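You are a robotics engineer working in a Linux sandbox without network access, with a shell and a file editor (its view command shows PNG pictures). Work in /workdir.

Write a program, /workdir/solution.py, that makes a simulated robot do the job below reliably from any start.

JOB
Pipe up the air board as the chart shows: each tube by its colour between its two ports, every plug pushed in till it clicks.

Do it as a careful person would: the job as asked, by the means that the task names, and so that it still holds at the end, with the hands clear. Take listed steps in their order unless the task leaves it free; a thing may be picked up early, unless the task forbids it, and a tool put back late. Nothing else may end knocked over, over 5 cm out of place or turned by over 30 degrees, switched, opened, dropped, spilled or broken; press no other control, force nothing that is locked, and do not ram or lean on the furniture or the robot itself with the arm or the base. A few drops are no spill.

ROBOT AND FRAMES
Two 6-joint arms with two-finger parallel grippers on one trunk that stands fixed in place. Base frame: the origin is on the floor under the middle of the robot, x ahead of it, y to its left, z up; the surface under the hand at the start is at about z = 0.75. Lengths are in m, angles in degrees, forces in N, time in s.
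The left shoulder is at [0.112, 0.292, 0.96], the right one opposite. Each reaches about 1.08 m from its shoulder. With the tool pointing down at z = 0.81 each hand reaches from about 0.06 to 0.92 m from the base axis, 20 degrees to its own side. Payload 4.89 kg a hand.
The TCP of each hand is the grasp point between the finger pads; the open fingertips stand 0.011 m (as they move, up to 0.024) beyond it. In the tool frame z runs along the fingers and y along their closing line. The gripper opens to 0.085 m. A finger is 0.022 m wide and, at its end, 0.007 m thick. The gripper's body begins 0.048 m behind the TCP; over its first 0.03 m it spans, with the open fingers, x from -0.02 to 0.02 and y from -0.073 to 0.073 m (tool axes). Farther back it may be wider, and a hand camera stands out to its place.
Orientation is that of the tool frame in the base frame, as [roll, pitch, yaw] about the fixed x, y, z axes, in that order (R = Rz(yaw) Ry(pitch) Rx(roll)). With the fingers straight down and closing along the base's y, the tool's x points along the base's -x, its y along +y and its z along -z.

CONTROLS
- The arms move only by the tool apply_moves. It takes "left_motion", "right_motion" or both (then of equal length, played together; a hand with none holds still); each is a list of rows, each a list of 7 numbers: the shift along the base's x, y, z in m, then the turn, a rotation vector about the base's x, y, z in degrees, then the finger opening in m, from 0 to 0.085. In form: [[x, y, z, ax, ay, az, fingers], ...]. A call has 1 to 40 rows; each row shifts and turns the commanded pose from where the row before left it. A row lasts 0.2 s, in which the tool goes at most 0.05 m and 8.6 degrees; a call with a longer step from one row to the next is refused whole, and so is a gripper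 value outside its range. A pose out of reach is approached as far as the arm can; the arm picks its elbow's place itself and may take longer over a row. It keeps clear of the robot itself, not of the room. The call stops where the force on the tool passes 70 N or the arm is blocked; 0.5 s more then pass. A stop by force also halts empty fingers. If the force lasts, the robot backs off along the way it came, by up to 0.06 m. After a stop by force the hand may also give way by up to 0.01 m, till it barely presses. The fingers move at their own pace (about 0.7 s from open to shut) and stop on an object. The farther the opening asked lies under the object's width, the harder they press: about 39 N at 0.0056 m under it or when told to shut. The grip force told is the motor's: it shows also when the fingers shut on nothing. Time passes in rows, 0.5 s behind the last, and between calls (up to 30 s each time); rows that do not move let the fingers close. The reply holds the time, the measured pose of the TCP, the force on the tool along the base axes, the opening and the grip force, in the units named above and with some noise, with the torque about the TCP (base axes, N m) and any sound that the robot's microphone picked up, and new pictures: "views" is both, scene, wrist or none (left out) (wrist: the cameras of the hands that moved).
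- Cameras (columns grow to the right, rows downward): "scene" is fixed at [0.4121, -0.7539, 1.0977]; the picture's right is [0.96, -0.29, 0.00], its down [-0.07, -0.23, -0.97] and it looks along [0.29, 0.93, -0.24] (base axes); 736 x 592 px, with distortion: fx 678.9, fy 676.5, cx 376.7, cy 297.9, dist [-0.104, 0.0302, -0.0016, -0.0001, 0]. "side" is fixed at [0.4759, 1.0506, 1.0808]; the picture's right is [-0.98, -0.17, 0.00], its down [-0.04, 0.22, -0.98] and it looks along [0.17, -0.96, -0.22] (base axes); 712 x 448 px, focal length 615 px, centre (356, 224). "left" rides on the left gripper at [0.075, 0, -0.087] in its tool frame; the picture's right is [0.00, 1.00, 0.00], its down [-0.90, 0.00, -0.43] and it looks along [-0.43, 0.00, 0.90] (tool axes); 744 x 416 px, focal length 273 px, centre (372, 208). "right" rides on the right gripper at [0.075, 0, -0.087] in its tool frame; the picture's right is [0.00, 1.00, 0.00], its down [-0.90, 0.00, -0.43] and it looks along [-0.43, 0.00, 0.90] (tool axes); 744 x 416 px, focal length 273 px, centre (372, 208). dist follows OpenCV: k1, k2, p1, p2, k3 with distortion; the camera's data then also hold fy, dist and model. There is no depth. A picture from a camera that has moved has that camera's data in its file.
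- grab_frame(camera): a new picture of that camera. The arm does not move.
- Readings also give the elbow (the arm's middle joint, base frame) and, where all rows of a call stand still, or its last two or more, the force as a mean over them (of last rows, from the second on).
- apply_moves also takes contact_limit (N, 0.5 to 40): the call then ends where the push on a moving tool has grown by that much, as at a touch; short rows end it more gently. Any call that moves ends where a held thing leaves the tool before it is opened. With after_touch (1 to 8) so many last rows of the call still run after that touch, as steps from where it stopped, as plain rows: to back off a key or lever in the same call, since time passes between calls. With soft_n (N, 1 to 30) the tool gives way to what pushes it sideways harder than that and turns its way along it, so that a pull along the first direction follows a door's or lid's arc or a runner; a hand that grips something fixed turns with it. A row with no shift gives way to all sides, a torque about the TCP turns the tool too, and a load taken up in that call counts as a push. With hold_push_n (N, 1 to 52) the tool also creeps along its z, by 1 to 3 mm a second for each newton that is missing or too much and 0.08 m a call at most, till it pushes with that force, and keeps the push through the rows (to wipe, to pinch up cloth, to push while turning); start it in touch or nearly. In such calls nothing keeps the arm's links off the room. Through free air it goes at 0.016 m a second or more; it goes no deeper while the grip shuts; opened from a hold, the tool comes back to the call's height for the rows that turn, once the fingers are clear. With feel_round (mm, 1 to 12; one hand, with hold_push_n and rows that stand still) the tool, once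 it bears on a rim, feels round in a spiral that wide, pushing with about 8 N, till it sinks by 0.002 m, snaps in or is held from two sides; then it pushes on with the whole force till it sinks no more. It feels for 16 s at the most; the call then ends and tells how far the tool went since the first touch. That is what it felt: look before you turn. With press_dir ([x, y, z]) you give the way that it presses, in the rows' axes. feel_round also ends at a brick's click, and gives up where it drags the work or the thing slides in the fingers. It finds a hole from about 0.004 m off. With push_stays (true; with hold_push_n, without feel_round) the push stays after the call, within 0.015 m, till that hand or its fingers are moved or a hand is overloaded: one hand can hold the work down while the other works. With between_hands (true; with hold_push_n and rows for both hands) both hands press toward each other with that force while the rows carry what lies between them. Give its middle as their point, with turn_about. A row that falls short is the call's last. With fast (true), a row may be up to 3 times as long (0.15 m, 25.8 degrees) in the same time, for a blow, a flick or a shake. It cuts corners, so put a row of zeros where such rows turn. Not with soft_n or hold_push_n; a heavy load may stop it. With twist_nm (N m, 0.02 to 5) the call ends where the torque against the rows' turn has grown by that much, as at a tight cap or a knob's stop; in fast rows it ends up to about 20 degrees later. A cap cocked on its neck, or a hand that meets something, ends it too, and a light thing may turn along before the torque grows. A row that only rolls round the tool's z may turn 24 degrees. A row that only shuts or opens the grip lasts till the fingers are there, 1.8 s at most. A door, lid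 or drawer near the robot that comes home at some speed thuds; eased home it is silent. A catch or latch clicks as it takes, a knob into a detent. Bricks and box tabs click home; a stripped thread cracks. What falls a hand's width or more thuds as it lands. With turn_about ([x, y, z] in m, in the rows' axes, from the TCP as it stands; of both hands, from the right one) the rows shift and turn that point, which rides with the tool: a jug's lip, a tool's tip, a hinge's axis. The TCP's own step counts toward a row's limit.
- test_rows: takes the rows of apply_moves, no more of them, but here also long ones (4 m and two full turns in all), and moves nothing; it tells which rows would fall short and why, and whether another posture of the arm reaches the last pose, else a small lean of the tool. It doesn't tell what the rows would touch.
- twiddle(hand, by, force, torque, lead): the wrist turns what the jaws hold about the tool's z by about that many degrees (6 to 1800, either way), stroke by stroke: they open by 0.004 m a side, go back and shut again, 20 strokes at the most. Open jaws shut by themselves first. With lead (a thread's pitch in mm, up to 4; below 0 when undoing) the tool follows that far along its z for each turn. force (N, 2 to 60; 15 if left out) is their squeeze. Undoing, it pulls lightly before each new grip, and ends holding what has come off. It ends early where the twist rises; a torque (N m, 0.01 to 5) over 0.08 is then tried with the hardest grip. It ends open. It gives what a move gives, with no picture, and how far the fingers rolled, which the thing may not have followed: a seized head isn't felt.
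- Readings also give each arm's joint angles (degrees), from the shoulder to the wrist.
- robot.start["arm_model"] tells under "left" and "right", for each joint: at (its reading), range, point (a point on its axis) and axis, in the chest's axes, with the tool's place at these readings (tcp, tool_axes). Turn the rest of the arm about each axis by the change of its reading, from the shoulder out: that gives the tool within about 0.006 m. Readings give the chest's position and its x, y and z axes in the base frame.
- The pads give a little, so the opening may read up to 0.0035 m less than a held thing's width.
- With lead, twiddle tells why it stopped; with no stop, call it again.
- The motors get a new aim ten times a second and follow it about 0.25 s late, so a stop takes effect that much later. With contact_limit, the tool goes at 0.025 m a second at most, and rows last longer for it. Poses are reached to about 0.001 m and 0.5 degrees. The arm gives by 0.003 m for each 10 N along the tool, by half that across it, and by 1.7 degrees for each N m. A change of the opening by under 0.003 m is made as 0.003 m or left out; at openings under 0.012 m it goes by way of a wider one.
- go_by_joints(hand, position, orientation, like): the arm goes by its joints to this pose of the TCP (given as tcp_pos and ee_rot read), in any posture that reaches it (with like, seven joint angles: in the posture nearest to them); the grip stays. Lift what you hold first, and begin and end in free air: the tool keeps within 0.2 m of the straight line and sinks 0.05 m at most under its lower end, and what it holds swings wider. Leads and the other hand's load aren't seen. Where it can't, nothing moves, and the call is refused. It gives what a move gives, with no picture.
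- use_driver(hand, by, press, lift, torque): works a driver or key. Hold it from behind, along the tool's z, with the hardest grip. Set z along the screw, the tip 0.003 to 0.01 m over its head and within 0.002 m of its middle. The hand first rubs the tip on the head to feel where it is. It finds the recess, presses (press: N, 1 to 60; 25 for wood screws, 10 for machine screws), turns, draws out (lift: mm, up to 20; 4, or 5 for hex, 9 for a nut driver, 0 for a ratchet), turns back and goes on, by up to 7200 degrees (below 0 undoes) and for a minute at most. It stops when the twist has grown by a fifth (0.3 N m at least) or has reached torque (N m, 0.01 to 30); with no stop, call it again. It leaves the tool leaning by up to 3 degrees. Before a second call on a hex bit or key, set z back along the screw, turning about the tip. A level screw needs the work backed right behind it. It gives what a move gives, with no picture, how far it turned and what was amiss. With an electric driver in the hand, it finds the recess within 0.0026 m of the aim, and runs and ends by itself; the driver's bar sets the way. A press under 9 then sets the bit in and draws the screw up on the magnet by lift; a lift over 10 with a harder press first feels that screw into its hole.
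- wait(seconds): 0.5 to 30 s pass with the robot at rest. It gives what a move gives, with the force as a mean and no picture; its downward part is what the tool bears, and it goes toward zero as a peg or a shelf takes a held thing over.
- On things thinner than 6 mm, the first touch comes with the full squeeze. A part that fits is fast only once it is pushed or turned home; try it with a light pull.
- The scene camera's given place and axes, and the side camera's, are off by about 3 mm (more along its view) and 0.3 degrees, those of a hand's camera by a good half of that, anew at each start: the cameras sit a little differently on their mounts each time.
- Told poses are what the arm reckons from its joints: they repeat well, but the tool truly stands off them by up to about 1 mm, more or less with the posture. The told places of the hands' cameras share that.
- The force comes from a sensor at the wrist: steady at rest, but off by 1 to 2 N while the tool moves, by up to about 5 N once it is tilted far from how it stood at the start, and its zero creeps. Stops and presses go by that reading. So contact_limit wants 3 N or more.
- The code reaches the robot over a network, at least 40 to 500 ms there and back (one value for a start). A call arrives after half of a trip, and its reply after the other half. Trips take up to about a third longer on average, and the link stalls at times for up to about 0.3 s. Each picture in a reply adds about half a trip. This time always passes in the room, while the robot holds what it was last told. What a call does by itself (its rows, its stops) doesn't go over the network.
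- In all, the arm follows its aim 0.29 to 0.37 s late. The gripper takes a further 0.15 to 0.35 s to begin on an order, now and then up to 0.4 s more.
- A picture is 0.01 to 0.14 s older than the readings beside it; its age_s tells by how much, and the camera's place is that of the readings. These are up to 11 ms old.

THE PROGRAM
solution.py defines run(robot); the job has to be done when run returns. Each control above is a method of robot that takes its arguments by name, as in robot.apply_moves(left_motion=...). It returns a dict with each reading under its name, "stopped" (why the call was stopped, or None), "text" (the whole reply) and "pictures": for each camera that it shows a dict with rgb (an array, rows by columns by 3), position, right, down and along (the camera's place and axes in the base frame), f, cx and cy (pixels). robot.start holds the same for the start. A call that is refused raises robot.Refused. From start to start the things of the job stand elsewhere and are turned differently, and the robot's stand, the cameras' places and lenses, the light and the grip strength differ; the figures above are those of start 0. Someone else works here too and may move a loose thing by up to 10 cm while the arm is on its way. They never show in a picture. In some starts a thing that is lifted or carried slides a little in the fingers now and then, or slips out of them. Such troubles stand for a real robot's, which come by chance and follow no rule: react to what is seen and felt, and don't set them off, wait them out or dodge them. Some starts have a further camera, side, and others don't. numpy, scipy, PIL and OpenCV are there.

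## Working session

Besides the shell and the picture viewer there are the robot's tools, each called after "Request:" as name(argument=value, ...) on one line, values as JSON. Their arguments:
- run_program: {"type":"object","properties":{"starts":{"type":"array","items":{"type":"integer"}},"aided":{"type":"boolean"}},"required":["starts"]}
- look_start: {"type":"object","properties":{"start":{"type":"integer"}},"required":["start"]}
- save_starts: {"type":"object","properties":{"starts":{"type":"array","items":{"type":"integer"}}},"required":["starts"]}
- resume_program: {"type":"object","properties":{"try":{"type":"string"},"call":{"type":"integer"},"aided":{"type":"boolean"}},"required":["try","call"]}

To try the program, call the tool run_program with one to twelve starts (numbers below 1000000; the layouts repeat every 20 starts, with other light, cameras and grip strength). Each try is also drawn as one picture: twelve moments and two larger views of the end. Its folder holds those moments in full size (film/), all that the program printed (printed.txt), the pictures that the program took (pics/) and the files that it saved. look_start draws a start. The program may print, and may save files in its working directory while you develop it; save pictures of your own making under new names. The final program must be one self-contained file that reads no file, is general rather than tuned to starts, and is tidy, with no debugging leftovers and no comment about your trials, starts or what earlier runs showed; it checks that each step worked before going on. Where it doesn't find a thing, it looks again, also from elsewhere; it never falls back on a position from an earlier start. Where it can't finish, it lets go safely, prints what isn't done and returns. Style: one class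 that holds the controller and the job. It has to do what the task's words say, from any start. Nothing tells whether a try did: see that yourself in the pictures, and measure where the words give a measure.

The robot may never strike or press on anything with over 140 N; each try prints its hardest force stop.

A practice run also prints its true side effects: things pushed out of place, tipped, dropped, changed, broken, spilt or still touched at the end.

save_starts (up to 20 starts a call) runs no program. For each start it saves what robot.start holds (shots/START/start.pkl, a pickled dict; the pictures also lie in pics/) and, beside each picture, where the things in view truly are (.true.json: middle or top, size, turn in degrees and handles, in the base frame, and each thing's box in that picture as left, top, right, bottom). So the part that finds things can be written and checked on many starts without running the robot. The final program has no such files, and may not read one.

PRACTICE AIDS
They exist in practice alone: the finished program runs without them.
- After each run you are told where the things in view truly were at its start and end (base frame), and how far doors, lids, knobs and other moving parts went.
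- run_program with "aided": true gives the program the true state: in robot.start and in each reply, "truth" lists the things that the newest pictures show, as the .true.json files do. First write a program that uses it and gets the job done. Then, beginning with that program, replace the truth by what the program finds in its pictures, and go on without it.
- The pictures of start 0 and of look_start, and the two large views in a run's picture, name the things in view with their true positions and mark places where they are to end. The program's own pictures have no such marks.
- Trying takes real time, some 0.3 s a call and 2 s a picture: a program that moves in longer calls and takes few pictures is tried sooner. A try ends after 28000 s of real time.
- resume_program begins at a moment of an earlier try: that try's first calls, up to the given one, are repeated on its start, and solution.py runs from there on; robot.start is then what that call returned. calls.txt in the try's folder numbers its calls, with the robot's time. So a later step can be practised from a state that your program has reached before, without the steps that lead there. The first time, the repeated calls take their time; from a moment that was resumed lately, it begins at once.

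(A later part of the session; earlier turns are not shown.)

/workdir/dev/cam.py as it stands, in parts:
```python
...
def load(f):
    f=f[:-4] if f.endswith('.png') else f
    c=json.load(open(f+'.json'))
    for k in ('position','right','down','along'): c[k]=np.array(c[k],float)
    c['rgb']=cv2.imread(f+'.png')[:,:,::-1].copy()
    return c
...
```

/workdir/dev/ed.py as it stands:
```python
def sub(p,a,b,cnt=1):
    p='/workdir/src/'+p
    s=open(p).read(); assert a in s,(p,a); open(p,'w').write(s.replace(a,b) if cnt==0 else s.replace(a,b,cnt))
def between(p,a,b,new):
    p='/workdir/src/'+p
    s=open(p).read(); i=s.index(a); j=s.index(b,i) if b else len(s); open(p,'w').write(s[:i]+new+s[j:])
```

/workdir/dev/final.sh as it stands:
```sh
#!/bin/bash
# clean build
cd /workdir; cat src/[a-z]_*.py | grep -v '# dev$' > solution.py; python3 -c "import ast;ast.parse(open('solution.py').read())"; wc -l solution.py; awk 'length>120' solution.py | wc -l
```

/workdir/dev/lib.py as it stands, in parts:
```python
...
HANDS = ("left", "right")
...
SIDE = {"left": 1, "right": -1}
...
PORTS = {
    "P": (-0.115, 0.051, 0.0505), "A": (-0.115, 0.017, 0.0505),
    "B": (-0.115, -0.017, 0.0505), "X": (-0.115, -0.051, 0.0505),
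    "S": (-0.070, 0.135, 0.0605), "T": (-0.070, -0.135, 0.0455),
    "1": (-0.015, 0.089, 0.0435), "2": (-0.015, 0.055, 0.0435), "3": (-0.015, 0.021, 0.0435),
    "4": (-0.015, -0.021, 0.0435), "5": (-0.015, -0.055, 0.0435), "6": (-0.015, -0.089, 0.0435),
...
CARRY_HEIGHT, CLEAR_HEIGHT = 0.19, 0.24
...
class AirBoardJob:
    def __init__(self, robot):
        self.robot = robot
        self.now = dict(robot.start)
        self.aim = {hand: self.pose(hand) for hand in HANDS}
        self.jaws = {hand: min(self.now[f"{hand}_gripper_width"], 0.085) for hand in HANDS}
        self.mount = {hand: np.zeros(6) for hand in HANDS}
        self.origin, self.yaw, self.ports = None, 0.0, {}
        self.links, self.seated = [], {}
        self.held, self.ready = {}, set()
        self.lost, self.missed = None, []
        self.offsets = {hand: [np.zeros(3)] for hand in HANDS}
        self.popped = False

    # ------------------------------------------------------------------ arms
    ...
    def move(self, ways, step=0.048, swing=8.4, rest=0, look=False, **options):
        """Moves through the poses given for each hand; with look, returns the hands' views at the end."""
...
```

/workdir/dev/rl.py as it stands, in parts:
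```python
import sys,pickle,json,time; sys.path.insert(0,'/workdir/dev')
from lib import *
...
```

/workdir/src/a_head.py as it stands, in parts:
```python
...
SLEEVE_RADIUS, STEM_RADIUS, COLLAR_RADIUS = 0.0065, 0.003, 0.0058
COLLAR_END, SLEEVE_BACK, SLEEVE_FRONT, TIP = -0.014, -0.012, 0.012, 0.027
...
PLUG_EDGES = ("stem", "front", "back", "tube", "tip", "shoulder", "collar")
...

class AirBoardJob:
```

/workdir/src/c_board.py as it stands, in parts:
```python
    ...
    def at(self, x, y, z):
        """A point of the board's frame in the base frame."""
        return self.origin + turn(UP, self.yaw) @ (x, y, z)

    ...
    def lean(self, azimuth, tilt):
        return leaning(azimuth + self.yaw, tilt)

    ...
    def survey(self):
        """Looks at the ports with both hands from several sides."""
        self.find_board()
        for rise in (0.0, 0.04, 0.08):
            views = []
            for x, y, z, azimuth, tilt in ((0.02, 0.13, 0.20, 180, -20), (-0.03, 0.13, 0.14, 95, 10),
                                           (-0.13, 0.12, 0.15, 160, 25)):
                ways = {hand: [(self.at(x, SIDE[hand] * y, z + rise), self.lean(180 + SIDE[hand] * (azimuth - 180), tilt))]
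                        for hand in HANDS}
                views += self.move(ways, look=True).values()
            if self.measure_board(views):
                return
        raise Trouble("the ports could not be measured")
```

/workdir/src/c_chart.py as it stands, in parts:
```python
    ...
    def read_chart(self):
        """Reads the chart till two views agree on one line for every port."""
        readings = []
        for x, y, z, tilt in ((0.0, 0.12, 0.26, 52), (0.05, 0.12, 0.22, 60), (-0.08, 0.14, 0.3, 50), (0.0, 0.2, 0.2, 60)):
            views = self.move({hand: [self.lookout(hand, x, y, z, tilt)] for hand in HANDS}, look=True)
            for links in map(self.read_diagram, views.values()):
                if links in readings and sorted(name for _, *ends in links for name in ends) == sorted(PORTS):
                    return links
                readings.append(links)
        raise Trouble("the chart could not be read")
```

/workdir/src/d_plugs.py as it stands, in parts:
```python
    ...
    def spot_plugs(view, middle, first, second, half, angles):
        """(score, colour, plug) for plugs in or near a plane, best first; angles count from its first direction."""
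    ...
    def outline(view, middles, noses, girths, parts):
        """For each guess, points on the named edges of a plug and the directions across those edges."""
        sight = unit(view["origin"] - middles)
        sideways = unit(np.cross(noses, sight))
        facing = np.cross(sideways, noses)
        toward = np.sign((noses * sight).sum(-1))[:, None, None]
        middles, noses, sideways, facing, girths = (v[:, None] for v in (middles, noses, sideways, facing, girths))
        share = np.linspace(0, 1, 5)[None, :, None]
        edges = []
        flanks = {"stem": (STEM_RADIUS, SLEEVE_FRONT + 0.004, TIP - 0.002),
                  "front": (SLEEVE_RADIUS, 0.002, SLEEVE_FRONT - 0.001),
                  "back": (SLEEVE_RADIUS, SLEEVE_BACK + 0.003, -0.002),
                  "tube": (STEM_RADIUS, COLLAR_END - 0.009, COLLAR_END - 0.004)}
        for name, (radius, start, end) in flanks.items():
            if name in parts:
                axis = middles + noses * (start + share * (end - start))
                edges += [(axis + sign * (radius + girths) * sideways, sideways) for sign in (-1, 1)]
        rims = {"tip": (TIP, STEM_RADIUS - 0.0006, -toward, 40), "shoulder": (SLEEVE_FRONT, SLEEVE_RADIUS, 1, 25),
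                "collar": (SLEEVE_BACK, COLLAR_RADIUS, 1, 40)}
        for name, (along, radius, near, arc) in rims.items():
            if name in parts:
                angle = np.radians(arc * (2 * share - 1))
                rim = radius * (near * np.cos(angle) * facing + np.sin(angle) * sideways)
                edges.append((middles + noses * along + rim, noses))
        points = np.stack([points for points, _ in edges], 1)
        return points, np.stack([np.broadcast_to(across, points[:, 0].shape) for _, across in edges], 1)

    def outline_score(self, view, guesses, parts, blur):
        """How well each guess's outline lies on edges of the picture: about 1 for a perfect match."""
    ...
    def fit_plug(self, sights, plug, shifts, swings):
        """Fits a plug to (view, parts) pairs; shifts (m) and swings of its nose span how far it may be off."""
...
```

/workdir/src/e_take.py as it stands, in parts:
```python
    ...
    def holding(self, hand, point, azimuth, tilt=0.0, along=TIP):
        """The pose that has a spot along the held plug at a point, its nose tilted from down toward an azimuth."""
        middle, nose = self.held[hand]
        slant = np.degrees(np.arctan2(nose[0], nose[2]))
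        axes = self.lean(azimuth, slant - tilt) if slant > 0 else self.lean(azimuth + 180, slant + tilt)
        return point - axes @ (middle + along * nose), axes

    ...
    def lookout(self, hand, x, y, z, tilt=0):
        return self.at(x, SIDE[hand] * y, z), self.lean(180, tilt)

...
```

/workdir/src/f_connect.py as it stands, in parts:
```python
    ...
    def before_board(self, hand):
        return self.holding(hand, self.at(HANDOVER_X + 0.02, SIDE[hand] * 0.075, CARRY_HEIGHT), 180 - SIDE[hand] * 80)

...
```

```bash
cd /workdir && sed -n 520,780p solution.py
```

```text
        return np.log1p(strength / 0.15).mean(1) / 1.5

    def fit_plug(self, sights, plug, shifts, swings):
        """Fits a plug to (view, parts) pairs; shifts (m) and swings of its nose span how far it may be off."""
        random = np.random.default_rng(0)
        shifts, swings = (np.reshape(span, (-1, 3)) for span in (shifts, swings))
        count = len(shifts) + len(swings) + 1
        mean, spread = np.zeros(count), np.eye(count)
        for blur in (2.0, 2.0, 2.0, 1.2, 1.2, 1.2, 0.7, 0.7, 0.7, 0.7):
            tries = mean + random.standard_normal((120 * count, count)) @ spread.T
            middles = plug.middle + tries[:, :len(shifts)] @ shifts
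            noses = unit(plug.nose + tries[:, len(shifts):-1] @ swings)
            girths = 0.0004 * np.tanh(tries[:, -1:]) - 0.0003
            scores = np.mean([self.outline_score(view, (middles, noses, girths), parts, blur) for view, parts in sights], 0)
            best = np.argsort(0.002 * (tries ** 2).sum(1) - scores)[:12 * count]
            mean = tries[best].mean(0)
            spread = np.linalg.cholesky(np.atleast_2d(np.cov(tries[best].T)) * 1.2 + 0.03 * spread @ spread.T)
        return Plug(middles[best].mean(0), unit(noses[best].mean(0))), scores[best].mean()

    def sight_plug(self, view, colour, guess, span, angles):
        """The plug of this colour that shows within span of a guess, or None."""
        sight = unit(guess.middle - view["origin"])
        across = unit(np.cross(guess.nose, sight))
        spots = [spot for farther in (-0.6 * span, 0, 0.7 * span)
                 for spot in self.spot_plugs(view, guess.middle + farther * sight, guess.nose, across, (span, span), angles)
                 if spot[1] == colour]
        best = (0.75, None)
        for score, _, plug in sorted(spots, key=lambda spot: -spot[0])[:4]:
            shifts = [0.0015 * across, 0.0015 * np.cross(sight, across), 0.008 * sight]
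            fitted, match = self.fit_plug([(view, PLUG_EDGES)], plug, shifts, 0.06 * across)
            match += 0.5 * score - 0.15 * np.linalg.norm(fitted.middle - guess.middle) / max(span, 0.05)
            if match > best[0]:
                best = (match, fitted)
        return best[1]

    @staticmethod
    def cross_sights(sights, guess):
        """The plug where the lines of sight meet, and the widest gap by which one of them misses it."""
        rays = [unit(plug.middle - view["origin"]) for view, plug in sights]
        flat = [np.eye(3) - np.outer(ray, ray) for ray in rays]
        pull = 0.002 * np.eye(3)
        middle = np.linalg.solve(sum(flat) + pull, pull @ sights[-1][1].middle
                                 + sum(part @ view["origin"] for part, (view, _) in zip(flat, sights)))
        normals = [unit(np.cross(ray, plug.nose)) for ray, (_, plug) in zip(rays, sights)]
        nose = np.linalg.solve(sum(np.outer(normal, normal) for normal in normals) + 10 * pull, guess.nose)
        gap = max(np.linalg.norm(part @ (middle - view["origin"])) for part, (view, _) in zip(flat, sights))
        return Plug(middle, unit(nose)), gap

    def locate(self, hand, colour, guess, station, span, angles):
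        """Looks at a plug from either side and from straight ahead, till three views agree on its place; or None."""
        plug, sights, misses, last = guess, [], 0, None
        sides = cycle((1, -1, 0))
        side = next(sides)
        for _ in range(24):
            view = self.move({hand: [station(plug, side)]}, look=True)[hand] if last is None else self.glance(hand)
            seen = self.sight_plug(view, colour, plug, span, angles)
            if seen is None:
                plug, sights, misses, last, side = guess, [], misses + 1, None, next(sides)
                if misses > 2:
                    break
                continue
            if not sights and self.held:
                pixel = project(view, seen.middle)
                moving, last = last is None or np.linalg.norm(pixel - last) > 1.2, pixel
                if moving:
                    continue
            sights, last, side = sights + [(view, seen)], None, next(sides)
            plug, gap = self.cross_sights(sights, plug)
            if gap > 0.0012 or np.linalg.norm(plug.middle - seen.middle) > 0.03:
                plug, sights = Plug(seen.middle, guess.nose), []
            elif len(sights) == 3:
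                swings = 0.03 * np.linalg.svd(plug.nose[None])[2][1:]
                return self.fit_plug([(view, PLUG_EDGES) for view, _ in sights], plug, 0.0005 * np.eye(3), swings)[0]
        return None

    # -------------------------------------------------------- getting a tube

    def held_plug(self, hand):
        place, axes = self.pose(hand)
        return Plug(place + axes @ self.held[hand].middle, axes @ self.held[hand].nose)

    def holding(self, hand, point, azimuth, tilt=0.0, along=TIP):
        """The pose that has a spot along the held plug at a point, its nose tilted from down toward an azimuth."""
        middle, nose = self.held[hand]
        slant = np.degrees(np.arctan2(nose[0], nose[2]))
        axes = self.lean(azimuth, slant - tilt) if slant > 0 else self.lean(azimuth + 180, slant + tilt)
        return point - axes @ (middle + along * nose), axes

    @staticmethod
    def grasp_pose(plug, closing, slant, depth):
        """The pose that has a plug this far beyond the TCP, at a slant to the fingers."""
        y = unit(closing - (closing @ plug.nose) * plug.nose)
        z = turn(y, -slant) @ plug.nose
        return plug.middle - depth * z, np.stack([np.cross(y, z), y, z], 1)

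    def close_on(self, hand, plug):
        """Shuts the fingers on a plug and notes where it sits between them."""
        self.grip(0.0, hand)
        if not 0.0095 < self.now[f"{hand}_gripper_width"] < 0.0145:
            raise Trouble(f"the {hand} hand did not get the plug's sleeve")
        place, axes = self.pose(hand)
        self.held[hand] = Plug((plug.middle - place) @ axes * (1, 0, 1), unit(plug.nose @ axes * (1, 0, 1)))

    def let_go(self, hand, opening):
        self.held.pop(hand, None)
        self.ready.discard(hand)
        self.grip(opening, hand)

    def lookout(self, hand, x, y, z, tilt=0):
        return self.at(x, SIDE[hand] * y, z), self.lean(180, tilt)

    def home(self, hand):
        return self.lookout(hand, *LOOKOUTS[0][:2], CLEAR_HEIGHT)

    def loose_plugs(self, view, colour, middle):
        """(merit, plug) for the plugs of a colour that lie round a point, clear of the board's blocks."""
        found = []
        spots = self.spot_plugs(view, middle, heading(0), heading(90), (0.14, 0.2), range(0, 360, 10))
        for score, _, plug in [spot for spot in spots if spot[1] == colour][:6]:
            x, y, _ = self.on_board(plug.middle)
            if abs(y) < 0.18 and -0.165 < x < 0.12:
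                continue
            across = np.cross(plug.nose, UP)
            plug, match = self.fit_plug([(view, PLUG_EDGES)], plug, [0.001 * across, 0.001 * plug.nose], 0.06 * across)
            misses = sum(np.linalg.norm(plug.middle - place) < 0.015 for place in self.missed)
            found.append((score * match * 0.5 ** misses, plug))
        return found

    def find_tube(self, colour):
        """A loose plug of this colour: the plainest, or the nearest to where a tube was lost."""
        self.jaws.update({hand: 0.023 for hand in HANDS})
        places = list(LOOKOUTS)
        if self.lost is not None:
            x, y, _ = self.on_board(self.lost)
            places.sort(key=lambda place: np.hypot(place[0] - x, place[1] - abs(y)))
        found = []
        for x, y, z in places:
            views = self.move({hand: [self.lookout(hand, x, y, z)] for hand in HANDS}, look=True)
            for hand, view in views.items():
                found += self.loose_plugs(view, colour, self.at(x - 0.03, SIDE[hand] * y, SLEEVE_RADIUS))
            plain = [plug for merit, plug in found if merit > 0.38]
            if plain and self.lost is not None:
                return min(plain, key=lambda plug: np.linalg.norm((plug.middle - self.lost)[:2]))
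            if any(merit > 0.7 for merit, _ in found):
                break
        if not found:
            raise Trouble(f"no loose {colour} tube was found")
        return max(found, key=lambda spot: spot[0])[1]

    def pick(self, colour, plug):
        """Picks a lying plug up from above, with the hand on its side."""
        hand = "left" if self.on_board(plug.middle)[1] > 0 else "right"
        slant = 90 if plug.nose @ heading(self.yaw) < 0.3 else -90

        def closing(plug):
            return np.sign(slant) * unit(np.cross(plug.nose, UP))

        def station(plug, side):
            level = Plug(plug.middle, unit(plug.nose * (1, 1, 0)))
            place, axes = self.grasp_pose(level, closing(level), slant, 0.11 if side else 0.07)
            return place + 0.05 * side * SIDE[hand] * axes[:, 1], axes

        self.move({hand: [station(plug, 1)], OTHER[hand]: [self.home(OTHER[hand])]})
        self.missed.append(plug.middle)
        plug = self.locate(hand, colour, plug, station, 0.02, range(-12, 13, 6))
        if plug is None or abs(self.on_board(plug.middle)[2]) > 0.03 or abs(plug.nose[2]) > 0.5:
            raise Trouble(f"no {colour} plug lies where one seemed to be")
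        line = closing(plug)
        x, y, _ = self.on_board(plug.middle)
        if abs(y) < 0.225 and -0.2 < x < 0.16:
            line = line - 0.11 * UP * (line @ heading(self.yaw + 90 * np.sign(y)))
        reply = self.move({hand: [self.grasp_pose(plug, line, slant, 0.033)]}, step=0.005, contact_limit=5)
        if not reply["stopped"]:
            reply = self.move({hand: [self.grasp_pose(plug, line, slant, 0.014)]}, step=0.003, contact_limit=4)
        place, axes = self.pose(hand)
        if (plug.middle - place) @ axes[:, 2] > 0.0225:
            raise Trouble(f"something is in the way of the {colour} plug")
        if reply["stopped"]:
            self.move({hand: [(place + 0.001 * UP, axes)]})
        self.close_on(hand, plug)
        self.missed.pop()

    def withdraw(self):
        """Brings the tube that one hand holds to the free strip in front of the board."""
        (hand,) = self.held
        side = SIDE[hand]
        place, axes = self.pose(hand)
        x, y, z = self.on_board(place)
        in_lane = abs(y) > 0.19 and x < -0.1 and z < 0.05 and self.held_plug(hand).nose @ heading(self.yaw) < -0.95
        if in_lane:
            way = [(self.at(-0.2, y, 0.22), axes), (self.at(-0.3, y, 0.29), axes)]
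        else:
            # With the plug level, its tube hangs down clear of the hand.
            tilt = -60 if abs(self.held[hand].nose[2]) > 0.5 else 0
            way = [(self.at(x, y, 0.42), axes), (self.at(-0.3, side * 0.2, 0.42), self.lean(180, tilt))]
        aside = self.at(HANDOVER_X, -side * 0.24, 0.22), self.lean(180 + side * 55, 20)
        self.move({hand: [(place + 0.04 * UP, axes)] + way, OTHER[hand]: [self.aim[OTHER[hand]], aside]})

    def hang(self, taker):
        """Lets a plug hang free in front of the taker, which lets go of it if it has it; returns where it hangs."""
        holder = OTHER[taker]
        side = SIDE[holder]
        steep = abs(self.held[holder].nose[2]) > 0.5
        (y, z, tilt), (free_y, free_z, free_tilt) = HANGING[bool(steep)]
        free = Plug(self.at(HANDOVER_X, -side * free_y, free_z), turn(heading(self.yaw), -side * free_tilt) @ -UP)
        ways = {holder: [self.holding(holder, self.at(HANDOVER_X, side * y, z), 180 - side * 90, tilt, 0)]}
        if taker not in self.held:
            self.move(ways)
            return free
        grip = self.held[taker].nose
        tilt = free_tilt if abs(grip[2]) > 0.5 else 45
        place, axes = self.holding(taker, free.middle + 0.015 * UP, 180 + side * 90, tilt, 0)
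        self.move({**ways, taker: [(place, axes)]}, step=0.03)
        self.let_go(taker, 0.04)
        back = place - 0.07 * axes[:, 2]
        # A wrist that faces the other way has to turn back by way of the middle of its range.
        self.move({taker: [(back, axes)] + ([(back + 0.03 * UP, self.lean(180, 0))] if grip[0] < 0 else [])})
        return free

    def hanging_plug(self, hand, colour, guess):
        """The plug that hangs from the other hand; one on a bent tube is looked for from farther back."""
        def station(plug, side, tilt=20, distance=0.09):
            axes = self.lean(180 - SIDE[hand] * (90 + side * 35), tilt)
            return plug.middle - distance * axes[:, 2], axes

        def clear_of_board(plug):
            return plug is not None and self.on_board(plug.middle)[0] < -0.2

        plug = self.locate(hand, colour, guess, station, 0.05, range(-24, 25, 6))
        if clear_of_board(plug):
            return plug
        place, axes = self.aim[OTHER[hand]]
        away = -0.04 * heading(self.yaw)
        guess = Plug(guess.middle + away + 0.04 * UP, guess.nose)
        for side in (0, 1, -1):
            ways = {hand: [station(guess, side, 40, 0.2)], OTHER[hand]: [(place + away, axes)]}
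            plug = self.sight_plug(self.move(ways, look=True)[hand], colour, guess, 0.13, range(-70, 71, 10))
            if clear_of_board(plug):
                plug = self.locate(hand, colour, plug, station, 0.05, range(-48, 49, 8))
                if clear_of_board(plug):
                    return plug
        raise Trouble(f"the hanging {colour} plug was not seen at rest")

    def take(self, hand, colour, guess):
        """Takes the plug that hangs from the other hand, in the grip for pushing."""
        self.jaws[hand] = 0.04
        plug = self.hanging_plug(hand, colour, guess)
        closing = self.lean(180 - SIDE[hand] * 90, 0)[:, 1]
        self.move({hand: [self.grasp_pose(plug, closing, SLANT, depth) for depth in (0.06, GRIP_DEPTH)]}, step=0.025)
        self.close_on(hand, plug)
        self.ready.add(hand)

    def lay_down(self):
        """Lays the held tube on the free strip in front of the board."""
        taker = min(HANDS, key=lambda hand: hand in self.held)
        holder = OTHER[taker]
        self.hang(taker)
        self.move({taker: [self.home(taker)]})
        self.lost = self.at(HANDOVER_X, SIDE[holder] * 0.17, 0.015)
        self.move({holder: [self.holding(holder, self.lost, 180 - SIDE[holder] * 90, 75, 0)]}, step=0.015, swing=4)
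        self.let_go(holder, 0.04)
```

```bash
cd /workdir && sed -n 780,1012p solution.py; cat dev/ed.py; cat dev/build.sh
```

```text
        self.let_go(holder, 0.04)
        self.clear_hands()

    def gather(self, colour):
        """Goes on from whatever the hands hold, till each has a plug of one tube in the grip for pushing."""
        if not self.held:
            self.pick(colour, self.find_tube(colour))
            self.withdraw()
        while len(self.ready) < 2:
            taker = min(HANDS, key=lambda hand: (hand in self.held, hand in self.ready))
            self.take(taker, colour, self.hang(taker))
        self.lost = None

    # ----------------------------------------------------- plugging a tube in

    @staticmethod
    def azimuth(name):
        """Where the wrist leans at a port: outward at the board's back and sides, else toward the robot."""
        x, y, _ = PORTS[name]
        return 180 - 90 * np.sign(y) if x > 0 or abs(y) > 0.1 else 180

    def plan(self, ends):
        """For each end, the farther first: its hand, its port, and where that hand waits with which azimuth."""
        first, second = sorted(ends, key=lambda name: -PORTS[name][0])
        (x, y, z), (x2, y2, z2) = PORTS[first], PORTS[second]
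        beside = "left" if y > 0 else "right"
        if self.azimuth(first) == 180:
            hand, wait = OTHER[beside], ((x - 0.05, y + SIDE[beside] * 0.16, z + 0.05), 180 - SIDE[beside] * 80)
        else:
            hand, wait = beside, ((min(x2, x - 0.1), y2, z2 + 0.035), self.azimuth(second))
        return (hand, first, (x, y, z + 0.035), self.azimuth(first)), (OTHER[hand], second, *wait)

    def before_board(self, hand):
        return self.holding(hand, self.at(HANDOVER_X + 0.02, SIDE[hand] * 0.075, CARRY_HEIGHT), 180 - SIDE[hand] * 80)

    def tip(self, hand):
        plug = self.held_plug(hand)
        return plug.middle + TIP * plug.nose

    def probe(self, hand, spot, azimuth):
        """Lowers the held plug's tip on a spot till it touches, making up on the way for what the arm lags."""
        place, axes = self.aim[hand] = self.pose(hand)
        self.move({hand: [(place + 0.005 * UP, axes), self.holding(hand, spot + 0.012 * UP, azimuth)]}, step=0.02)
        for height, options in ((0.005, dict(step=0.004)), (-0.009, dict(step=0.0015, contact_limit=12))):
            self.aim[hand] = self.pose(hand)
            self.move({hand: [self.holding(hand, spot + height * UP, azimuth)]}, **options)
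        return self.tip(hand)

    def find_hole(self, hand, name):
        """Tries the held plug on a port and round it, till its tip sinks into the hole."""
        port, azimuth = self.ports[name], self.azimuth(name)
        for ahead, across in PROBES:
            spot = port + np.median(self.offsets[hand], 0) + turn(UP, azimuth + self.yaw) @ (ahead, across, 0)
            for _ in range(2):
                tip = self.probe(hand, spot, azimuth)
                if tip[2] < port[2] - 0.0045:
                    return
                if tip[2] > port[2] - 0.0015:
                    break
                # The hole's chamfer has led the tip part of the way.
                spot = spot + 1.5 * (tip - spot) * (1, 1, 0)
        self.ready.discard(hand)
        raise Trouble(f"the hole of port {name} was not found")

    def seat(self, hand, name):
        """Pushes the held plug straight into a port till it clicks."""
        self.find_hole(hand, name)
        port = self.ports[name]
        offset = (self.tip(hand) - port) * (1, 1, 0)
        for force in (24, 32, 40):
            aim = port + offset - (SEATED_DEPTH + 0.0004 * force) * UP
            reply = self.move({hand: [self.holding(hand, aim, self.azimuth(name))]}, step=0.0015, contact_limit=force)
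            if "snap" in str(reply.get("heard")):
                break
        else:
            self.ready.discard(hand)
            raise Trouble(f"the plug did not click into port {name}")
        if not reply["stopped"]:
            place, axes = self.pose(hand)
            self.move({hand: [(place - 0.0015 * UP, axes)]}, step=0.003)
        self.offsets[hand].append(offset)
        pose = self.holding(hand, port + offset - SEATED_DEPTH * UP, self.azimuth(name))
        self.seated[name] = Seat(hand, pose, self.held[hand])

    def way_off(self, hand, pose):
        """The way from a seated plug, along the fingers and then up between the tubes, to the hand's own side."""
        place, axes = pose
        back = place - 0.075 * axes[:, 2]
        x, y, _ = self.on_board(back - 0.02 * axes[:, 2])
        return [(back, axes), (self.at(x, y, CLEAR_HEIGHT), axes), self.home(hand)]

    def leave(self, hand):
        """Lets go of a seated plug and draws the fingers off its tube."""
        self.let_go(hand, 0.021)
        back, *rest = self.way_off(hand, self.aim[hand])
        self.move({hand: [back]}, step=0.02)
        self.move({hand: rest})

    def connect(self, ends):
        """Carries the tube over those that are in, and plugs in one end after the other."""
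        plan = self.plan(ends)
        self.move({hand: [self.before_board(hand), self.holding(hand, self.at(x, y, CARRY_HEIGHT), azimuth),
                          self.holding(hand, self.at(x, y, z), azimuth)] for hand, _, (x, y, z), azimuth in plan}, step=0.035)
        (hand, first, _, _), (other, second, waiting, facing) = plan
        self.seat(hand, first)
        self.leave(hand)
        over = self.ports[second] + 0.045 * UP
        way = [self.holding(other, over, self.azimuth(second))]
        if facing != self.azimuth(second):
            way.insert(0, self.holding(other, self.at(PORTS[second][0] - 0.01, waiting[1] * 0.65, waiting[2]), (facing + 180) / 2))
        self.move({other: way}, step=0.03)
        self.seat(other, second)
        self.leave(other)

    # ---------------------------------------------------------------- the job

    def clear_hands(self):
        """Opens the hands that hold nothing and sends them to their own sides."""
        for hand in HANDS:
            if hand not in self.held:
                if self.jaws[hand] == 0:
                    self.let_go(hand, 0.021)
                if self.on_board(self.pose(hand)[0])[2] < CLEAR_HEIGHT - 0.02:
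                    self.move({hand: self.way_off(hand, self.pose(hand))[:2]}, step=0.03)
                self.move({hand: [self.home(hand)]})

    def rise(self, hands, height):
        """Lifts hands straight up, all by as much, till the lowest is at a height."""
        lift = max(height - min(self.on_board(self.pose(hand)[0])[2] for hand in hands), 0.001)
        self.move({hand: [(self.pose(hand)[0] + lift * UP, self.pose(hand)[1])] for hand in hands}, step=0.025)

    def retake(self, name, ends):
        """Takes hold of a seated plug again, as the hand had it when it clicked."""
        hand, (place, axes), plug = self.seated[name]
        if self.held:
            other, _, waiting, facing = self.plan(ends)[1]
            self.rise([other], waiting[2] + 0.04)
            self.move({other: [self.holding(other, self.at(*waiting), facing)]}, step=0.03)
        self.jaws[hand] = 0.032
        self.move({hand: self.way_off(hand, (place, axes))[1::-1]}, step=0.03)
        self.aim[hand] = self.pose(hand)
        self.move({hand: [(place, axes)]}, step=0.005, contact_limit=7)
        self.close_on(hand, Plug(place + axes @ plug.middle, axes @ plug.nose))
        del self.seated[name]

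    def bring_back(self):
        """Brings the tube that the hands hold to the front of the board."""
        if len(self.held) == 1:
            self.withdraw()
        elif any(self.on_board(self.pose(hand)[0])[0] > -0.22 for hand in self.held):
            self.rise(HANDS, CARRY_HEIGHT + 0.04)
            self.move({hand: [self.before_board(hand)] for hand in HANDS}, step=0.035)

    def inspect(self):
        """Looks down on the board, and strikes off each plug whose port shows open."""
        views = self.move({hand: [self.lookout(hand, 0.0, 0.12, CLEAR_HEIGHT - 0.01)] for hand in HANDS}, look=True)
        floor = 0.8 if self.popped else 0.88
        out = [name for name in self.seated
               if any(self.port_pixel(view, self.ports[name], floor) is not None for view in views.values())]
        if self.popped and not out:
            out = list(self.seated)[-2:-1]
        self.popped = False
        for name in out:
            print(f"the plug has come out of port {name}")
            del self.seated[name]
        self.clear_hands()

    def open_links(self):
        return [link for link in self.links if not set(link[1:]) <= set(self.seated)]

    def fit_next(self, afresh):
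        """Goes on with the first tube that is not in yet; a half-fitted one is taken out and fitted anew."""
        colour, *ends = self.open_links()[0]
        for name in set(ends) & set(self.seated):
            self.retake(name, ends)
        self.bring_back()
        self.popped = False
        if afresh and self.held:
            self.lay_down()
        self.gather(colour)
        self.connect(ends)

    def pipe_up(self):
        """Fits the tubes, those at the back first, till the pictures show all of them in."""
        self.survey()
        self.links = sorted(self.read_chart(), key=lambda link: min((-PORTS[name][0], abs(PORTS[name][1]), name)
                                                                    for name in link[1:]))
        troubles = running = 0
        while troubles < TROUBLES_ALLOWED:
            try:
                self.clear_hands()
                if self.seated and not self.held:
                    self.inspect()
                if not self.open_links():
                    return
                self.fit_next(afresh=running % 4 == 3)
                running = 0
            except Trouble as trouble:
                print(trouble)
                troubles, running = troubles + 1, running + 1
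                self.now.update(self.robot.wait(seconds=2))
                self.slipped()
        raise Trouble("too many steps failed")

    def give_up(self):
        """Lays down what the hands hold, or else lets go of it, and clears the hands."""
        try:
            self.clear_hands()
            if self.held and not any(set(ends) & set(self.seated) for _, *ends in self.open_links()):
                self.bring_back()
                self.lay_down()
        except Trouble as trouble:
            print(trouble)
        try:
            self.held.clear()
            self.clear_hands()
        except Trouble as trouble:
            print(trouble)

    def work(self):
        try:
            self.pipe_up()
            print("every tube is in")
        except Trouble as trouble:
            print(trouble)
            if self.links:
                self.give_up()
            undone = ", ".join(f"{colour} {a}-{b}" for colour, a, b in self.open_links())
            print(f"not done: {undone if self.links else 'any of the tubes'}")


def run(robot):
    AirBoardJob(robot).work()
def sub(p,a,b,cnt=1):
    p='/workdir/src/'+p
    s=open(p).read(); assert a in s,(p,a); open(p,'w').write(s.replace(a,b) if cnt==0 else s.replace(a,b,cnt))
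def between(p,a,b,new):
    p='/workdir/src/'+p
    s=open(p).read(); i=s.index(a); j=s.index(b,i) if b else len(s); open(p,'w').write(s[:i]+new+s[j:])
#!/bin/bash
# usage: build.sh tail.py  -> solution.py ; also lib.py (no tail)
cd /workdir; cat src/[a-y]_*.py > dev/lib.py; cat dev/lib.py "$@" > solution.py; python3 -c "import ast;ast.parse(open('solution.py').read())"; wc -l solution.py
```

```bash
cd /workdir && cat > /tmp/ed1.py <<'EOF'
import sys; sys.path.insert(0,'/workdir/dev')
from ed import sub
sub('c_board.py','''                ways = {hand: [(self.at(x, SIDE[hand] * y, z + rise), self.lean(180 + SIDE[hand] * (azimuth - 180), tilt))]
                        for hand in HANDS}
''','''                ways = {hand: [(self.at(x, side * y, z + rise), self.lean(180 + side * (azimuth - 180), tilt))]
                        for hand, side in SIDE.items()}
''')
sub('c_chart.py','''        for x, y, z, tilt in ((0.0, 0.12, 0.26, 52), (0.05, 0.12, 0.22, 60), (-0.08, 0.14, 0.3, 50), (0.0, 0.2, 0.2, 60)):
            views = self.move({hand: [self.lookout(hand, x, y, z, tilt)] for hand in HANDS}, look=True)
''','''        for place in ((0.0, 0.12, 0.26, 52), (0.05, 0.12, 0.22, 60), (-0.08, 0.14, 0.3, 50), (0.0, 0.2, 0.2, 60)):
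            views = self.move({hand: [self.lookout(hand, *place)] for hand in HANDS}, look=True)
''')
sub('d_plugs.py','''            scores = np.mean([self.outline_score(view, (middles, noses, girths), parts, blur) for view, parts in sights], 0)
''','''            scores = np.mean([self.outline_score(view, (middles, noses, girths), blur) for view in views], 0)
''')
sub('d_plugs.py','''        spots = [spot for farther in (-0.6 * span, 0, 0.7 * span)
                 for spot in self.spot_plugs(view, guess.middle + farther * sight, guess.nose, across, (span, span), angles)
                 if spot[1] == colour]
''','''        middles = [guess.middle + farther * span * sight for farther in (-0.6, 0, 0.7)]
        spots = [spot for middle in middles
                 for spot in self.spot_plugs(view, middle, guess.nose, across, (span, span), angles)
                 if spot[1] == colour]
''')
sub('f_connect.py','''        self.move({hand: [self.before_board(hand), self.holding(hand, self.at(x, y, CARRY_HEIGHT), azimuth),
                          self.holding(hand, self.at(x, y, z), azimuth)] for hand, _, (x, y, z), azimuth in plan}, step=0.035)
''','''        ways = {hand: [self.before_board(hand), self.holding(hand, self.at(x, y, CARRY_HEIGHT), azimuth),
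                       self.holding(hand, self.at(x, y, z), azimuth)] for hand, _, (x, y, z), azimuth in plan}
        self.move(ways, step=0.035)
''')
sub('f_connect.py','''            way.insert(0, self.holding(other, self.at(PORTS[second][0] - 0.01, waiting[1] * 0.65, waiting[2]), (facing + 180) / 2))
''','''            midway = self.at(PORTS[second][0] - 0.01, waiting[1] * 0.65, waiting[2])
            way.insert(0, self.holding(other, midway, (facing + 180) / 2))
''')
EOF
python3 /tmp/ed1.py; grep -n "PLUG_EDGES\|parts" src/*.py; grep -n "# dev$" src/*.py
```

```text
src/a_head.py:37:PLUG_EDGES = ("stem", "front", "back", "tube", "tip", "shoulder", "collar")
src/c_board.py:87:            parts = [(project(self.mounted(view, mounts[view["camera"]]), ports[which] + sway) - pixels).ravel() / 0.15
src/c_board.py:89:            return np.concatenate(parts + [x[:12] / np.tile([0.0015] * 3 + [0.003] * 3, 2),
src/d_plugs.py:49:    def outline(view, middles, noses, girths, parts):
src/d_plugs.py:63:            if name in parts:
src/d_plugs.py:69:            if name in parts:
src/d_plugs.py:76:    def outline_score(self, view, guesses, parts, blur):
src/d_plugs.py:82:        points, across = self.outline(view, *guesses, parts)
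src/d_plugs.py:92:        """Fits a plug to (view, parts) pairs; shifts (m) and swings of its nose span how far it may be off."""
src/d_plugs.py:119:            fitted, match = self.fit_plug([(view, PLUG_EDGES)], plug, shifts, 0.06 * across)
src/d_plugs.py:162:                return self.fit_plug([(view, PLUG_EDGES) for view, _ in sights], plug, 0.0005 * np.eye(3), swings)[0]
src/e_take.py:50:            plug, match = self.fit_plug([(view, PLUG_EDGES)], plug, [0.001 * across, 0.001 * plug.nose], 0.06 * across)
src/c_board.py:63:        self.last_match = match[i, j]  # dev
src/c_chart.py:47:            if lines[-1][0] > 0.15: self.note("tint", a + b, (lambda t: t - t.mean())(np.median(line, 0) - paper))  # dev
src/c_chart.py:48:        self.note("lines", [(round(float(c), 2), n, a + b) for c, n, a, b in sorted(lines, reverse=True)[:10]])  # dev
src/e_take.py:51:            self.note("cand", colour, self.on_board(plug.middle) * 1000, round(score, 2), round(match, 2))  # dev
src/e_take.py:103:        self.note("pick", hand, self.on_board(plug.middle) * 1000, round((plug.middle - place) @ axes[:, 2] * 1000, 1), bool(reply["stopped"]))  # dev
src/e_take.py:166:            self.note("NOTE wide", plug and self.on_board(plug.middle) * 1000, plug and plug.nose)  # dev
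src/f_connect.py:44:                self.note("probe", name, hand, (spot - port)[:2] * 1000, (tip - port) * 1000)  # dev
src/f_connect.py:62:            self.note("push", force, (self.tip(hand) - port) * 1000, np.round(reply[f"{hand}_wrist_force"]), reply.get("heard"))  # dev
src/g_job.py:44:        self.note("inspect", *[f"{n}{'*' * (n in self.seated)}:" + "/".join((self.port_pixel(v, p), f"{self.last_match:.2f}")[1] for v in views.values()) for n, p in self.ports.items()])  # dev
src/g_job.py:53:            self.note("TROUBLE", "open", name)  # dev
src/g_job.py:63:        self.note("==", colour, ends)  # dev
src/g_job.py:90:                self.note("TROUBLE", trouble)  # dev
```

```bash
cd /workdir && cat > /tmp/ed2.py <<'EOF'
import sys; sys.path.insert(0,'/workdir/dev')
from ed import sub, between
sub('a_head.py','PLUG_EDGES = ("stem", "front", "back", "tube", "tip", "shoulder", "collar")\n','')
sub('d_plugs.py','''    def outline(view, middles, noses, girths, parts):
        """For each guess, points on the named edges of a plug and the directions across those edges."""''','''    def outline(view, middles, noses, girths):
        """For each guess, points on the edges of a plug and the directions across those edges."""''')
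between('d_plugs.py','        flanks = {"stem"','        points = np.stack([points for points, _ in edges], 1)','''        # The flanks of the stem, of the sleeve's two halves and of the tube.
        for radius, start, end in ((STEM_RADIUS, SLEEVE_FRONT + 0.004, TIP - 0.002),
                                   (SLEEVE_RADIUS, 0.002, SLEEVE_FRONT - 0.001),
                                   (SLEEVE_RADIUS, SLEEVE_BACK + 0.003, -0.002),
                                   (STEM_RADIUS, COLLAR_END - 0.009, COLLAR_END - 0.004)):
            axis = middles + noses * (start + share * (end - start))
            edges += [(axis + sign * (radius + girths) * sideways, sideways) for sign in (-1, 1)]
        # The rims of the tip, of the sleeve's shoulder and of the collar.
        for along, radius, near, arc in ((TIP, STEM_RADIUS - 0.0006, -toward, 40),
                                         (SLEEVE_FRONT, SLEEVE_RADIUS, 1, 25), (SLEEVE_BACK, COLLAR_RADIUS, 1, 40)):
            angle = np.radians(arc * (2 * share - 1))
            rim = radius * (near * np.cos(angle) * facing + np.sin(angle) * sideways)
            edges.append((middles + noses * along + rim, noses))
''')
sub('d_plugs.py','def outline_score(self, view, guesses, parts, blur):','def outline_score(self, view, guesses, blur):')
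sub('d_plugs.py','self.outline(view, *guesses, parts)','self.outline(view, *guesses)')
sub('d_plugs.py','def fit_plug(self, sights, plug, shifts, swings):','def fit_plug(self, views, plug, shifts, swings):')
sub('d_plugs.py','Fits a plug to (view, parts) pairs; shifts','Fits a plug to the edges in views; shifts')
sub('d_plugs.py','self.fit_plug([(view, PLUG_EDGES)], plug','self.fit_plug([view], plug')
sub('d_plugs.py','self.fit_plug([(view, PLUG_EDGES) for view, _ in sights], plug','self.fit_plug([view for view, _ in sights], plug')
sub('e_take.py','self.fit_plug([(view, PLUG_EDGES)], plug','self.fit_plug([view], plug')
sub('e_take.py','''        if abs(y) < 0.225 and -0.2 < x < 0.16:
''','''        if abs(y) < 0.225 and -0.2 < x < 0.16:
            # Close to the board the hand leans outward, so that its knuckles clear the blocks.
''')
sub('a_head.py','''class AirBoardJob:
''','''class AirBoardJob:
    """Measures the board, reads the chart, and fits one tube after the other with a plug in each hand."""

''')
sub('a_head.py','''        self.links, self.seated = [], {}
        self.held, self.ready = {}, set()
        self.lost, self.missed = None, []
        self.offsets = {hand: [np.zeros(3)] for hand in HANDS}
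        self.popped = False
''','''        self.links = []  # (colour, port, port) for each line of the chart
        self.seated = {}  # port: how its plug was pushed home
        self.held = {}  # hand: its plug, in the tool's axes
        self.ready = set()  # hands that have their plug in the grip for pushing
        self.lost = None  # where a tube left the fingers
        self.missed = []  # places where a pick failed
        self.offsets = {hand: [np.zeros(3)] for hand in HANDS}  # where each hand felt the holes, from where they show
        self.popped = False  # a plug was heard to come out
''')
EOF
python3 /tmp/ed2.py; tail -3 src/c_board.py | cat -A | tail -3; head -3 src/c_chart.py | cat -A; tail -2 src/c_chart.py | cat -A;  head -2 src/d_plugs.py | cat -A; for f in src/*.py; do echo $f; head -2 $f | cut -c1-50; tail -1 $f | cut -c1-50; done; which pyflakes flake8 pycodestyle pylint; python3 -m pyflakes --version
```

```text
                return$
        raise Trouble("the ports could not be measured")$
$
$
    # ------------------------------------------------------------- the chart$
$
                readings.append(links)$
        raise Trouble("the chart could not be read")$
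    # ---------------------------------------------------------- seeing plugs$
$
src/a_head.py
"""Pipes up the air board: every tube between the 
from collections import namedtuple

src/b_motion.py
    def __init__(self, robot):
        self.robot = robot

src/c_board.py
    # --------------------------------------------


src/c_chart.py

    # --------------------------------------------
        raise Trouble("the chart could not be read
src/d_plugs.py
    # --------------------------------------------

        return None
src/e_take.py

    # --------------------------------------------
        self.lost = None
src/f_connect.py

    # --------------------------------------------
        self.leave(other)
src/g_job.py

    # --------------------------------------------
            print(f"not done: {undone if self.link
src/z_run.py


    AirBoardJob(robot).work()Traceback (most recent call last):
  File "/tmp/ed2.py", line 37, in <module>
    sub('a_head.py','''        self.links, self.seated = [], {}
    ~~~^^^^^^^^^^^^^^^^^^^^^^^^^^^^^^^^^^^^^^^^^^^^^^^^^^^^^^^^
            self.held, self.ready = {}, set()
            ^^^^^^^^^^^^^^^^^^^^^^^^^^^^^^^^^
    ...<10 lines>...
            self.popped = False  # a plug was heard to come out
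            ^^^^^^^^^^^^^^^^^^^^^^^^^^^^^^^^^^^^^^^^^^^^^^^^^^^
    ''')
    ^^^^
  File "/workdir/dev/ed.py", line 3, in sub
    s=open(p).read(); assert a in s,(p,a); open(p,'w').write(s.replace(a,b) if cnt==0 else s.replace(a,b,cnt))
                             ^^^^^^
AssertionError: ('/workdir/src/a_head.py', '        self.links, self.seated = [], {}\n        self.held, self.ready = {}, set()\n        self.lost, self.missed = None, []\n        self.offsets = {hand: [np.zeros(3)] for hand in HANDS}\n        self.popped = False\n')
which: no pyflakes in (/usr/local/sbin:/usr/local/bin:/usr/sbin:/usr/bin:/sbin:/bin)
which: no flake8 in (/usr/local/sbin:/usr/local/bin:/usr/sbin:/usr/bin:/sbin:/bin)
which: no pycodestyle in (/usr/local/sbin:/usr/local/bin:/usr/sbin:/usr/bin:/sbin:/bin)
which: no pylint in (/usr/local/sbin:/usr/local/bin:/usr/sbin:/usr/bin:/sbin:/bin)
python3.13: No module named pyflakes
```

```bash
cd /workdir && cat > /tmp/ed3.py <<'EOF'
import sys; sys.path.insert(0,'/workdir/dev')
from ed import sub, between
sub('b_motion.py','''        self.links, self.seated = [], {}
        self.held, self.ready = {}, set()
        self.lost, self.missed = None, []
        self.offsets = {hand: [np.zeros(3)] for hand in HANDS}
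        self.popped = False
''','''        self.links = []  # (colour, port, port) for each line of the chart
        self.seated = {}  # port: how its plug was pushed home
        self.held = {}  # hand: its plug, in the tool's axes
        self.ready = set()  # hands that have their plug in the grip for pushing
        self.lost = None  # where a tube left the fingers
        self.missed = []  # places where a pick failed
        self.offsets = {hand: [np.zeros(3)] for hand in HANDS}  # where each hand felt the holes, from where they show
        self.popped = False  # a plug was heard to come out
''')
sub('c_chart.py','\n    # ------------------------------------------------------------- the chart','    # ------------------------------------------------------------- the chart')
sub('d_plugs.py','    # ---------------------------------------------------------- seeing plugs','\n    # ---------------------------------------------------------- seeing plugs')
EOF
python3 /tmp/ed3.py; dev/final.sh; sed -n 134,158p solution.py; grep -n -B3 -A1 "# -----" solution.py | cut -c1-70; cat > /tmp/unused.py <<'EOF'
import ast,re,collections
s=open('/workdir/solution.py').read(); t=ast.parse(s)
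names=collections.Counter(re.findall(r'[A-Za-z_][A-Za-z_0-9]*',s))
for n in ast.walk(t):
    if isinstance(n,(ast.FunctionDef,ast.ClassDef)) and names[n.name]<2: print('unused def',n.name)
    if isinstance(n,ast.FunctionDef):
        st={x.id for x in ast.walk(n) if isinstance(x,ast.Name) and isinstance(x.ctx,ast.Store)}|{a.arg for a in n.args.args}
        ld={x.id for x in ast.walk(n) if isinstance(x,ast.Name) and isinstance(x.ctx,ast.Load)}
        u=st-ld-{'_','self'}
        if u: print(n.name,'unused',u)
for n in t.body:
    if isinstance(n,ast.Assign):
        for x in ast.walk(n.targets[0]):
            if isinstance(x,ast.Name) and names[x.id]<2: print('unused const',x.id)
    if isinstance(n,(ast.Import,ast.ImportFrom)):
        for a in n.names:
            if names[a.asname or a.name]<2: print('unused import',a.name)
EOF
python3 /tmp/unused.py; grep -n "note\|last_match" solution.py
```

```text
1018 solution.py
0

class Trouble(Exception):
    """A step did not work."""


class AirBoardJob:
    """Measures the board, reads the chart, and fits one tube after the other with a plug in each hand."""

    def __init__(self, robot):
        self.robot = robot
        self.now = dict(robot.start)
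        self.aim = {hand: self.pose(hand) for hand in HANDS}
        self.jaws = {hand: min(self.now[f"{hand}_gripper_width"], 0.085) for hand in HANDS}
        self.mount = {hand: np.zeros(6) for hand in HANDS}
        self.origin, self.yaw, self.ports = None, 0.0, {}
        self.links = []  # (colour, port, port) for each line of the chart
        self.seated = {}  # port: how its plug was pushed home
        self.held = {}  # hand: its plug, in the tool's axes
        self.ready = set()  # hands that have their plug in the grip for pushing
        self.lost = None  # where a tube left the fingers
        self.missed = []  # places where a pick failed
        self.offsets = {hand: [np.zeros(3)] for hand in HANDS}  # where each hand felt the holes, from where they show
        self.popped = False  # a plug was heard to come out

    # ------------------------------------------------------------------ arms
155-        self.offsets = {hand: [np.zeros(3)] for hand in HANDS}  # 
156-        self.popped = False  # a plug was heard to come out
157-
158:    # ------------------------------------------------------------
159-
--
243-        self.jaws.update({hand: opening for hand in hands})
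244-        self.send({hand: self.still(hand, 1) for hand in hands})
245-
246:    # ------------------------------------------------------------
247-
--
264-        return dict(view, origin=view["position"] + axes @ mount[:
265-                    axes=axes @ Rotation.from_rotvec(mount[3:]).as
266-
267:    # ------------------------------------------------------------
268-
--
375-                return
376-        raise Trouble("the ports could not be measured")
377-
378:    # ------------------------------------------------------------
379-
--
433-                readings.append(links)
434-        raise Trouble("the chart could not be read")
435-
436:    # ---------------------------------------------------------- s
437-
--
595-                return self.fit_plug([view for view, _ in sights],
596-        return None
597-
598:    # -------------------------------------------------------- get
599-
--
794-            self.take(taker, colour, self.hang(taker))
795-        self.lost = None
796-
797:    # ----------------------------------------------------- pluggi
798-
--
897-        self.seat(other, second)
898-        self.leave(other)
899-
900:    # ------------------------------------------------------------
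901-
unused def run
unused def __init__
619:        """Shuts the fingers on a plug and notes where it sits between them."""
```

```bash
cd /workdir && ls shots/0 shots/0/pics 2>/dev/null | head -30; python3 - <<'EOF'
import json,glob
f=glob.glob('/workdir/shots/0/**/*left*.true.json',recursive=True)+glob.glob('/workdir/shots/0/**/*scene*.true.json',recursive=True)
d=json.load(open(f[-1]))
print(type(d))
for t in (d if isinstance(d,list) else d.get('things',d)):
    print(str(t)[:230])
EOF
ls runs/013_start24
```

```text
shots/0:
pics
start.pkl

shots/0/pics:
000_left.json
000_left.png
000_left.true.json
000_right.json
000_right.png
000_right.true.json
000_scene.json
000_scene.png
000_scene.true.json
000_side.json
000_side.png
000_side.true.json
<class 'dict'>
{'name': 'red air tube', 'centre': [0.725, 0.313, 0.763], 'corners': [[0.599, 0.313, 0.765], [0.599, 0.313, 0.765], [0.851, 0.313, 0.765], [0.851, 0.313, 0.765]], 'top_z': 0.765, 'box': [356, 330, 409, 337]}
{'name': 'red tube plug', 'centre': [0.579, 0.313, 0.765], 'size': [0.013, 0.013, 0.041], 'yaw': -90.0, 'tilt': 90, 'foot_top_z': [0.757, 0.773], 'box': [268, 337, 291, 345]}
{'name': 'red tube plug', 'centre': [0.871, 0.313, 0.765], 'size': [0.013, 0.013, 0.041], 'yaw': -90.0, 'tilt': 90, 'foot_top_z': [0.757, 0.773]}
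{'name': 'yellow air tube', 'centre': [0.725, -0.173, 0.763], 'corners': [[0.599, -0.173, 0.765], [0.599, -0.173, 0.765], [0.851, -0.173, 0.765], [0.851, -0.173, 0.765]], 'top_z': 0.765, 'box': [382, 441, 596, 480]}
{'name': 'yellow tube plug', 'centre': [0.579, -0.173, 0.765], 'size': [0.013, 0.013, 0.041], 'yaw': -90.0, 'tilt': 90, 'foot_top_z': [0.757, 0.773], 'box': [341, 472, 383, 488]}
{'name': 'yellow tube plug', 'centre': [0.871, -0.173, 0.765], 'size': [0.013, 0.013, 0.041], 'yaw': -90.0, 'tilt': 90, 'foot_top_z': [0.757, 0.773], 'box': [593, 438, 599, 449]}
{'name': 'blue air tube', 'centre': [0.725, -0.093, 0.763], 'corners': [[0.599, -0.093, 0.765], [0.599, -0.093, 0.765], [0.851, -0.093, 0.765], [0.851, -0.093, 0.765]], 'top_z': 0.765, 'box': [359, 414, 558, 447]}
{'name': 'blue tube plug', 'centre': [0.579, -0.093, 0.765], 'size': [0.013, 0.013, 0.041], 'yaw': -90.0, 'tilt': 90, 'foot_top_z': [0.757, 0.773], 'box': [322, 439, 360, 452]}
{'name': 'blue tube plug', 'centre': [0.871, -0.093, 0.765], 'size': [0.013, 0.013, 0.041], 'yaw': -90.0, 'tilt': 90, 'foot_top_z': [0.757, 0.773], 'box': [554, 409, 586, 422]}
{'name': 'blue air tube', 'centre': [0.725, 0.393, 0.763], 'corners': [[0.599, 0.393, 0.765], [0.599, 0.393, 0.765], [0.851, 0.393, 0.765], [0.851, 0.393, 0.765]], 'top_z': 0.765, 'box': [285, 315, 417, 329]}
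{'name': 'blue tube plug', 'centre': [0.579, 0.393, 0.765], 'size': [0.013, 0.013, 0.041], 'yaw': -90.0, 'tilt': 90, 'foot_top_z': [0.757, 0.773], 'box': [261, 324, 285, 332]}
{'name': 'blue tube plug', 'centre': [0.871, 0.393, 0.765], 'size': [0.013, 0.013, 0.041], 'yaw': -90.0, 'tilt': 90, 'foot_top_z': [0.757, 0.773], 'box': [417, 313, 438, 316]}
{'name': 'blue air tube', 'centre': [0.725, 0.433, 0.763], 'corners': [[0.599, 0.433, 0.765], [0.599, 0.433, 0.765], [0.851, 0.433, 0.765], [0.851, 0.433, 0.765]], 'top_z': 0.765, 'box': [281, 310, 411, 323]}
{'name': 'blue tube plug', 'centre': [0.579, 0.433, 0.765], 'size': [0.013, 0.013, 0.041], 'yaw': -90.0, 'tilt': 90, 'foot_top_z': [0.757, 0.773], 'box': [258, 318, 281, 325]}
{'name': 'blue tube plug', 'centre': [0.871, 0.433, 0.765], 'size': [0.013, 0.013, 0.041], 'yaw': -90.0, 'tilt': 90, 'foot_top_z': [0.757, 0.773], 'box': [410, 307, 430, 314]}
{'name': 'black air tube', 'centre': [0.725, -0.133, 0.763], 'corners': [[0.599, -0.133, 0.765], [0.599, -0.133, 0.765], [0.851, -0.133, 0.765], [0.851, -0.133, 0.765]], 'top_z': 0.765, 'box': [370, 427, 576, 463]}
calls.txt
film
film.png
log.pkl
notes.txt
pics
printed.txt
solution.py
```

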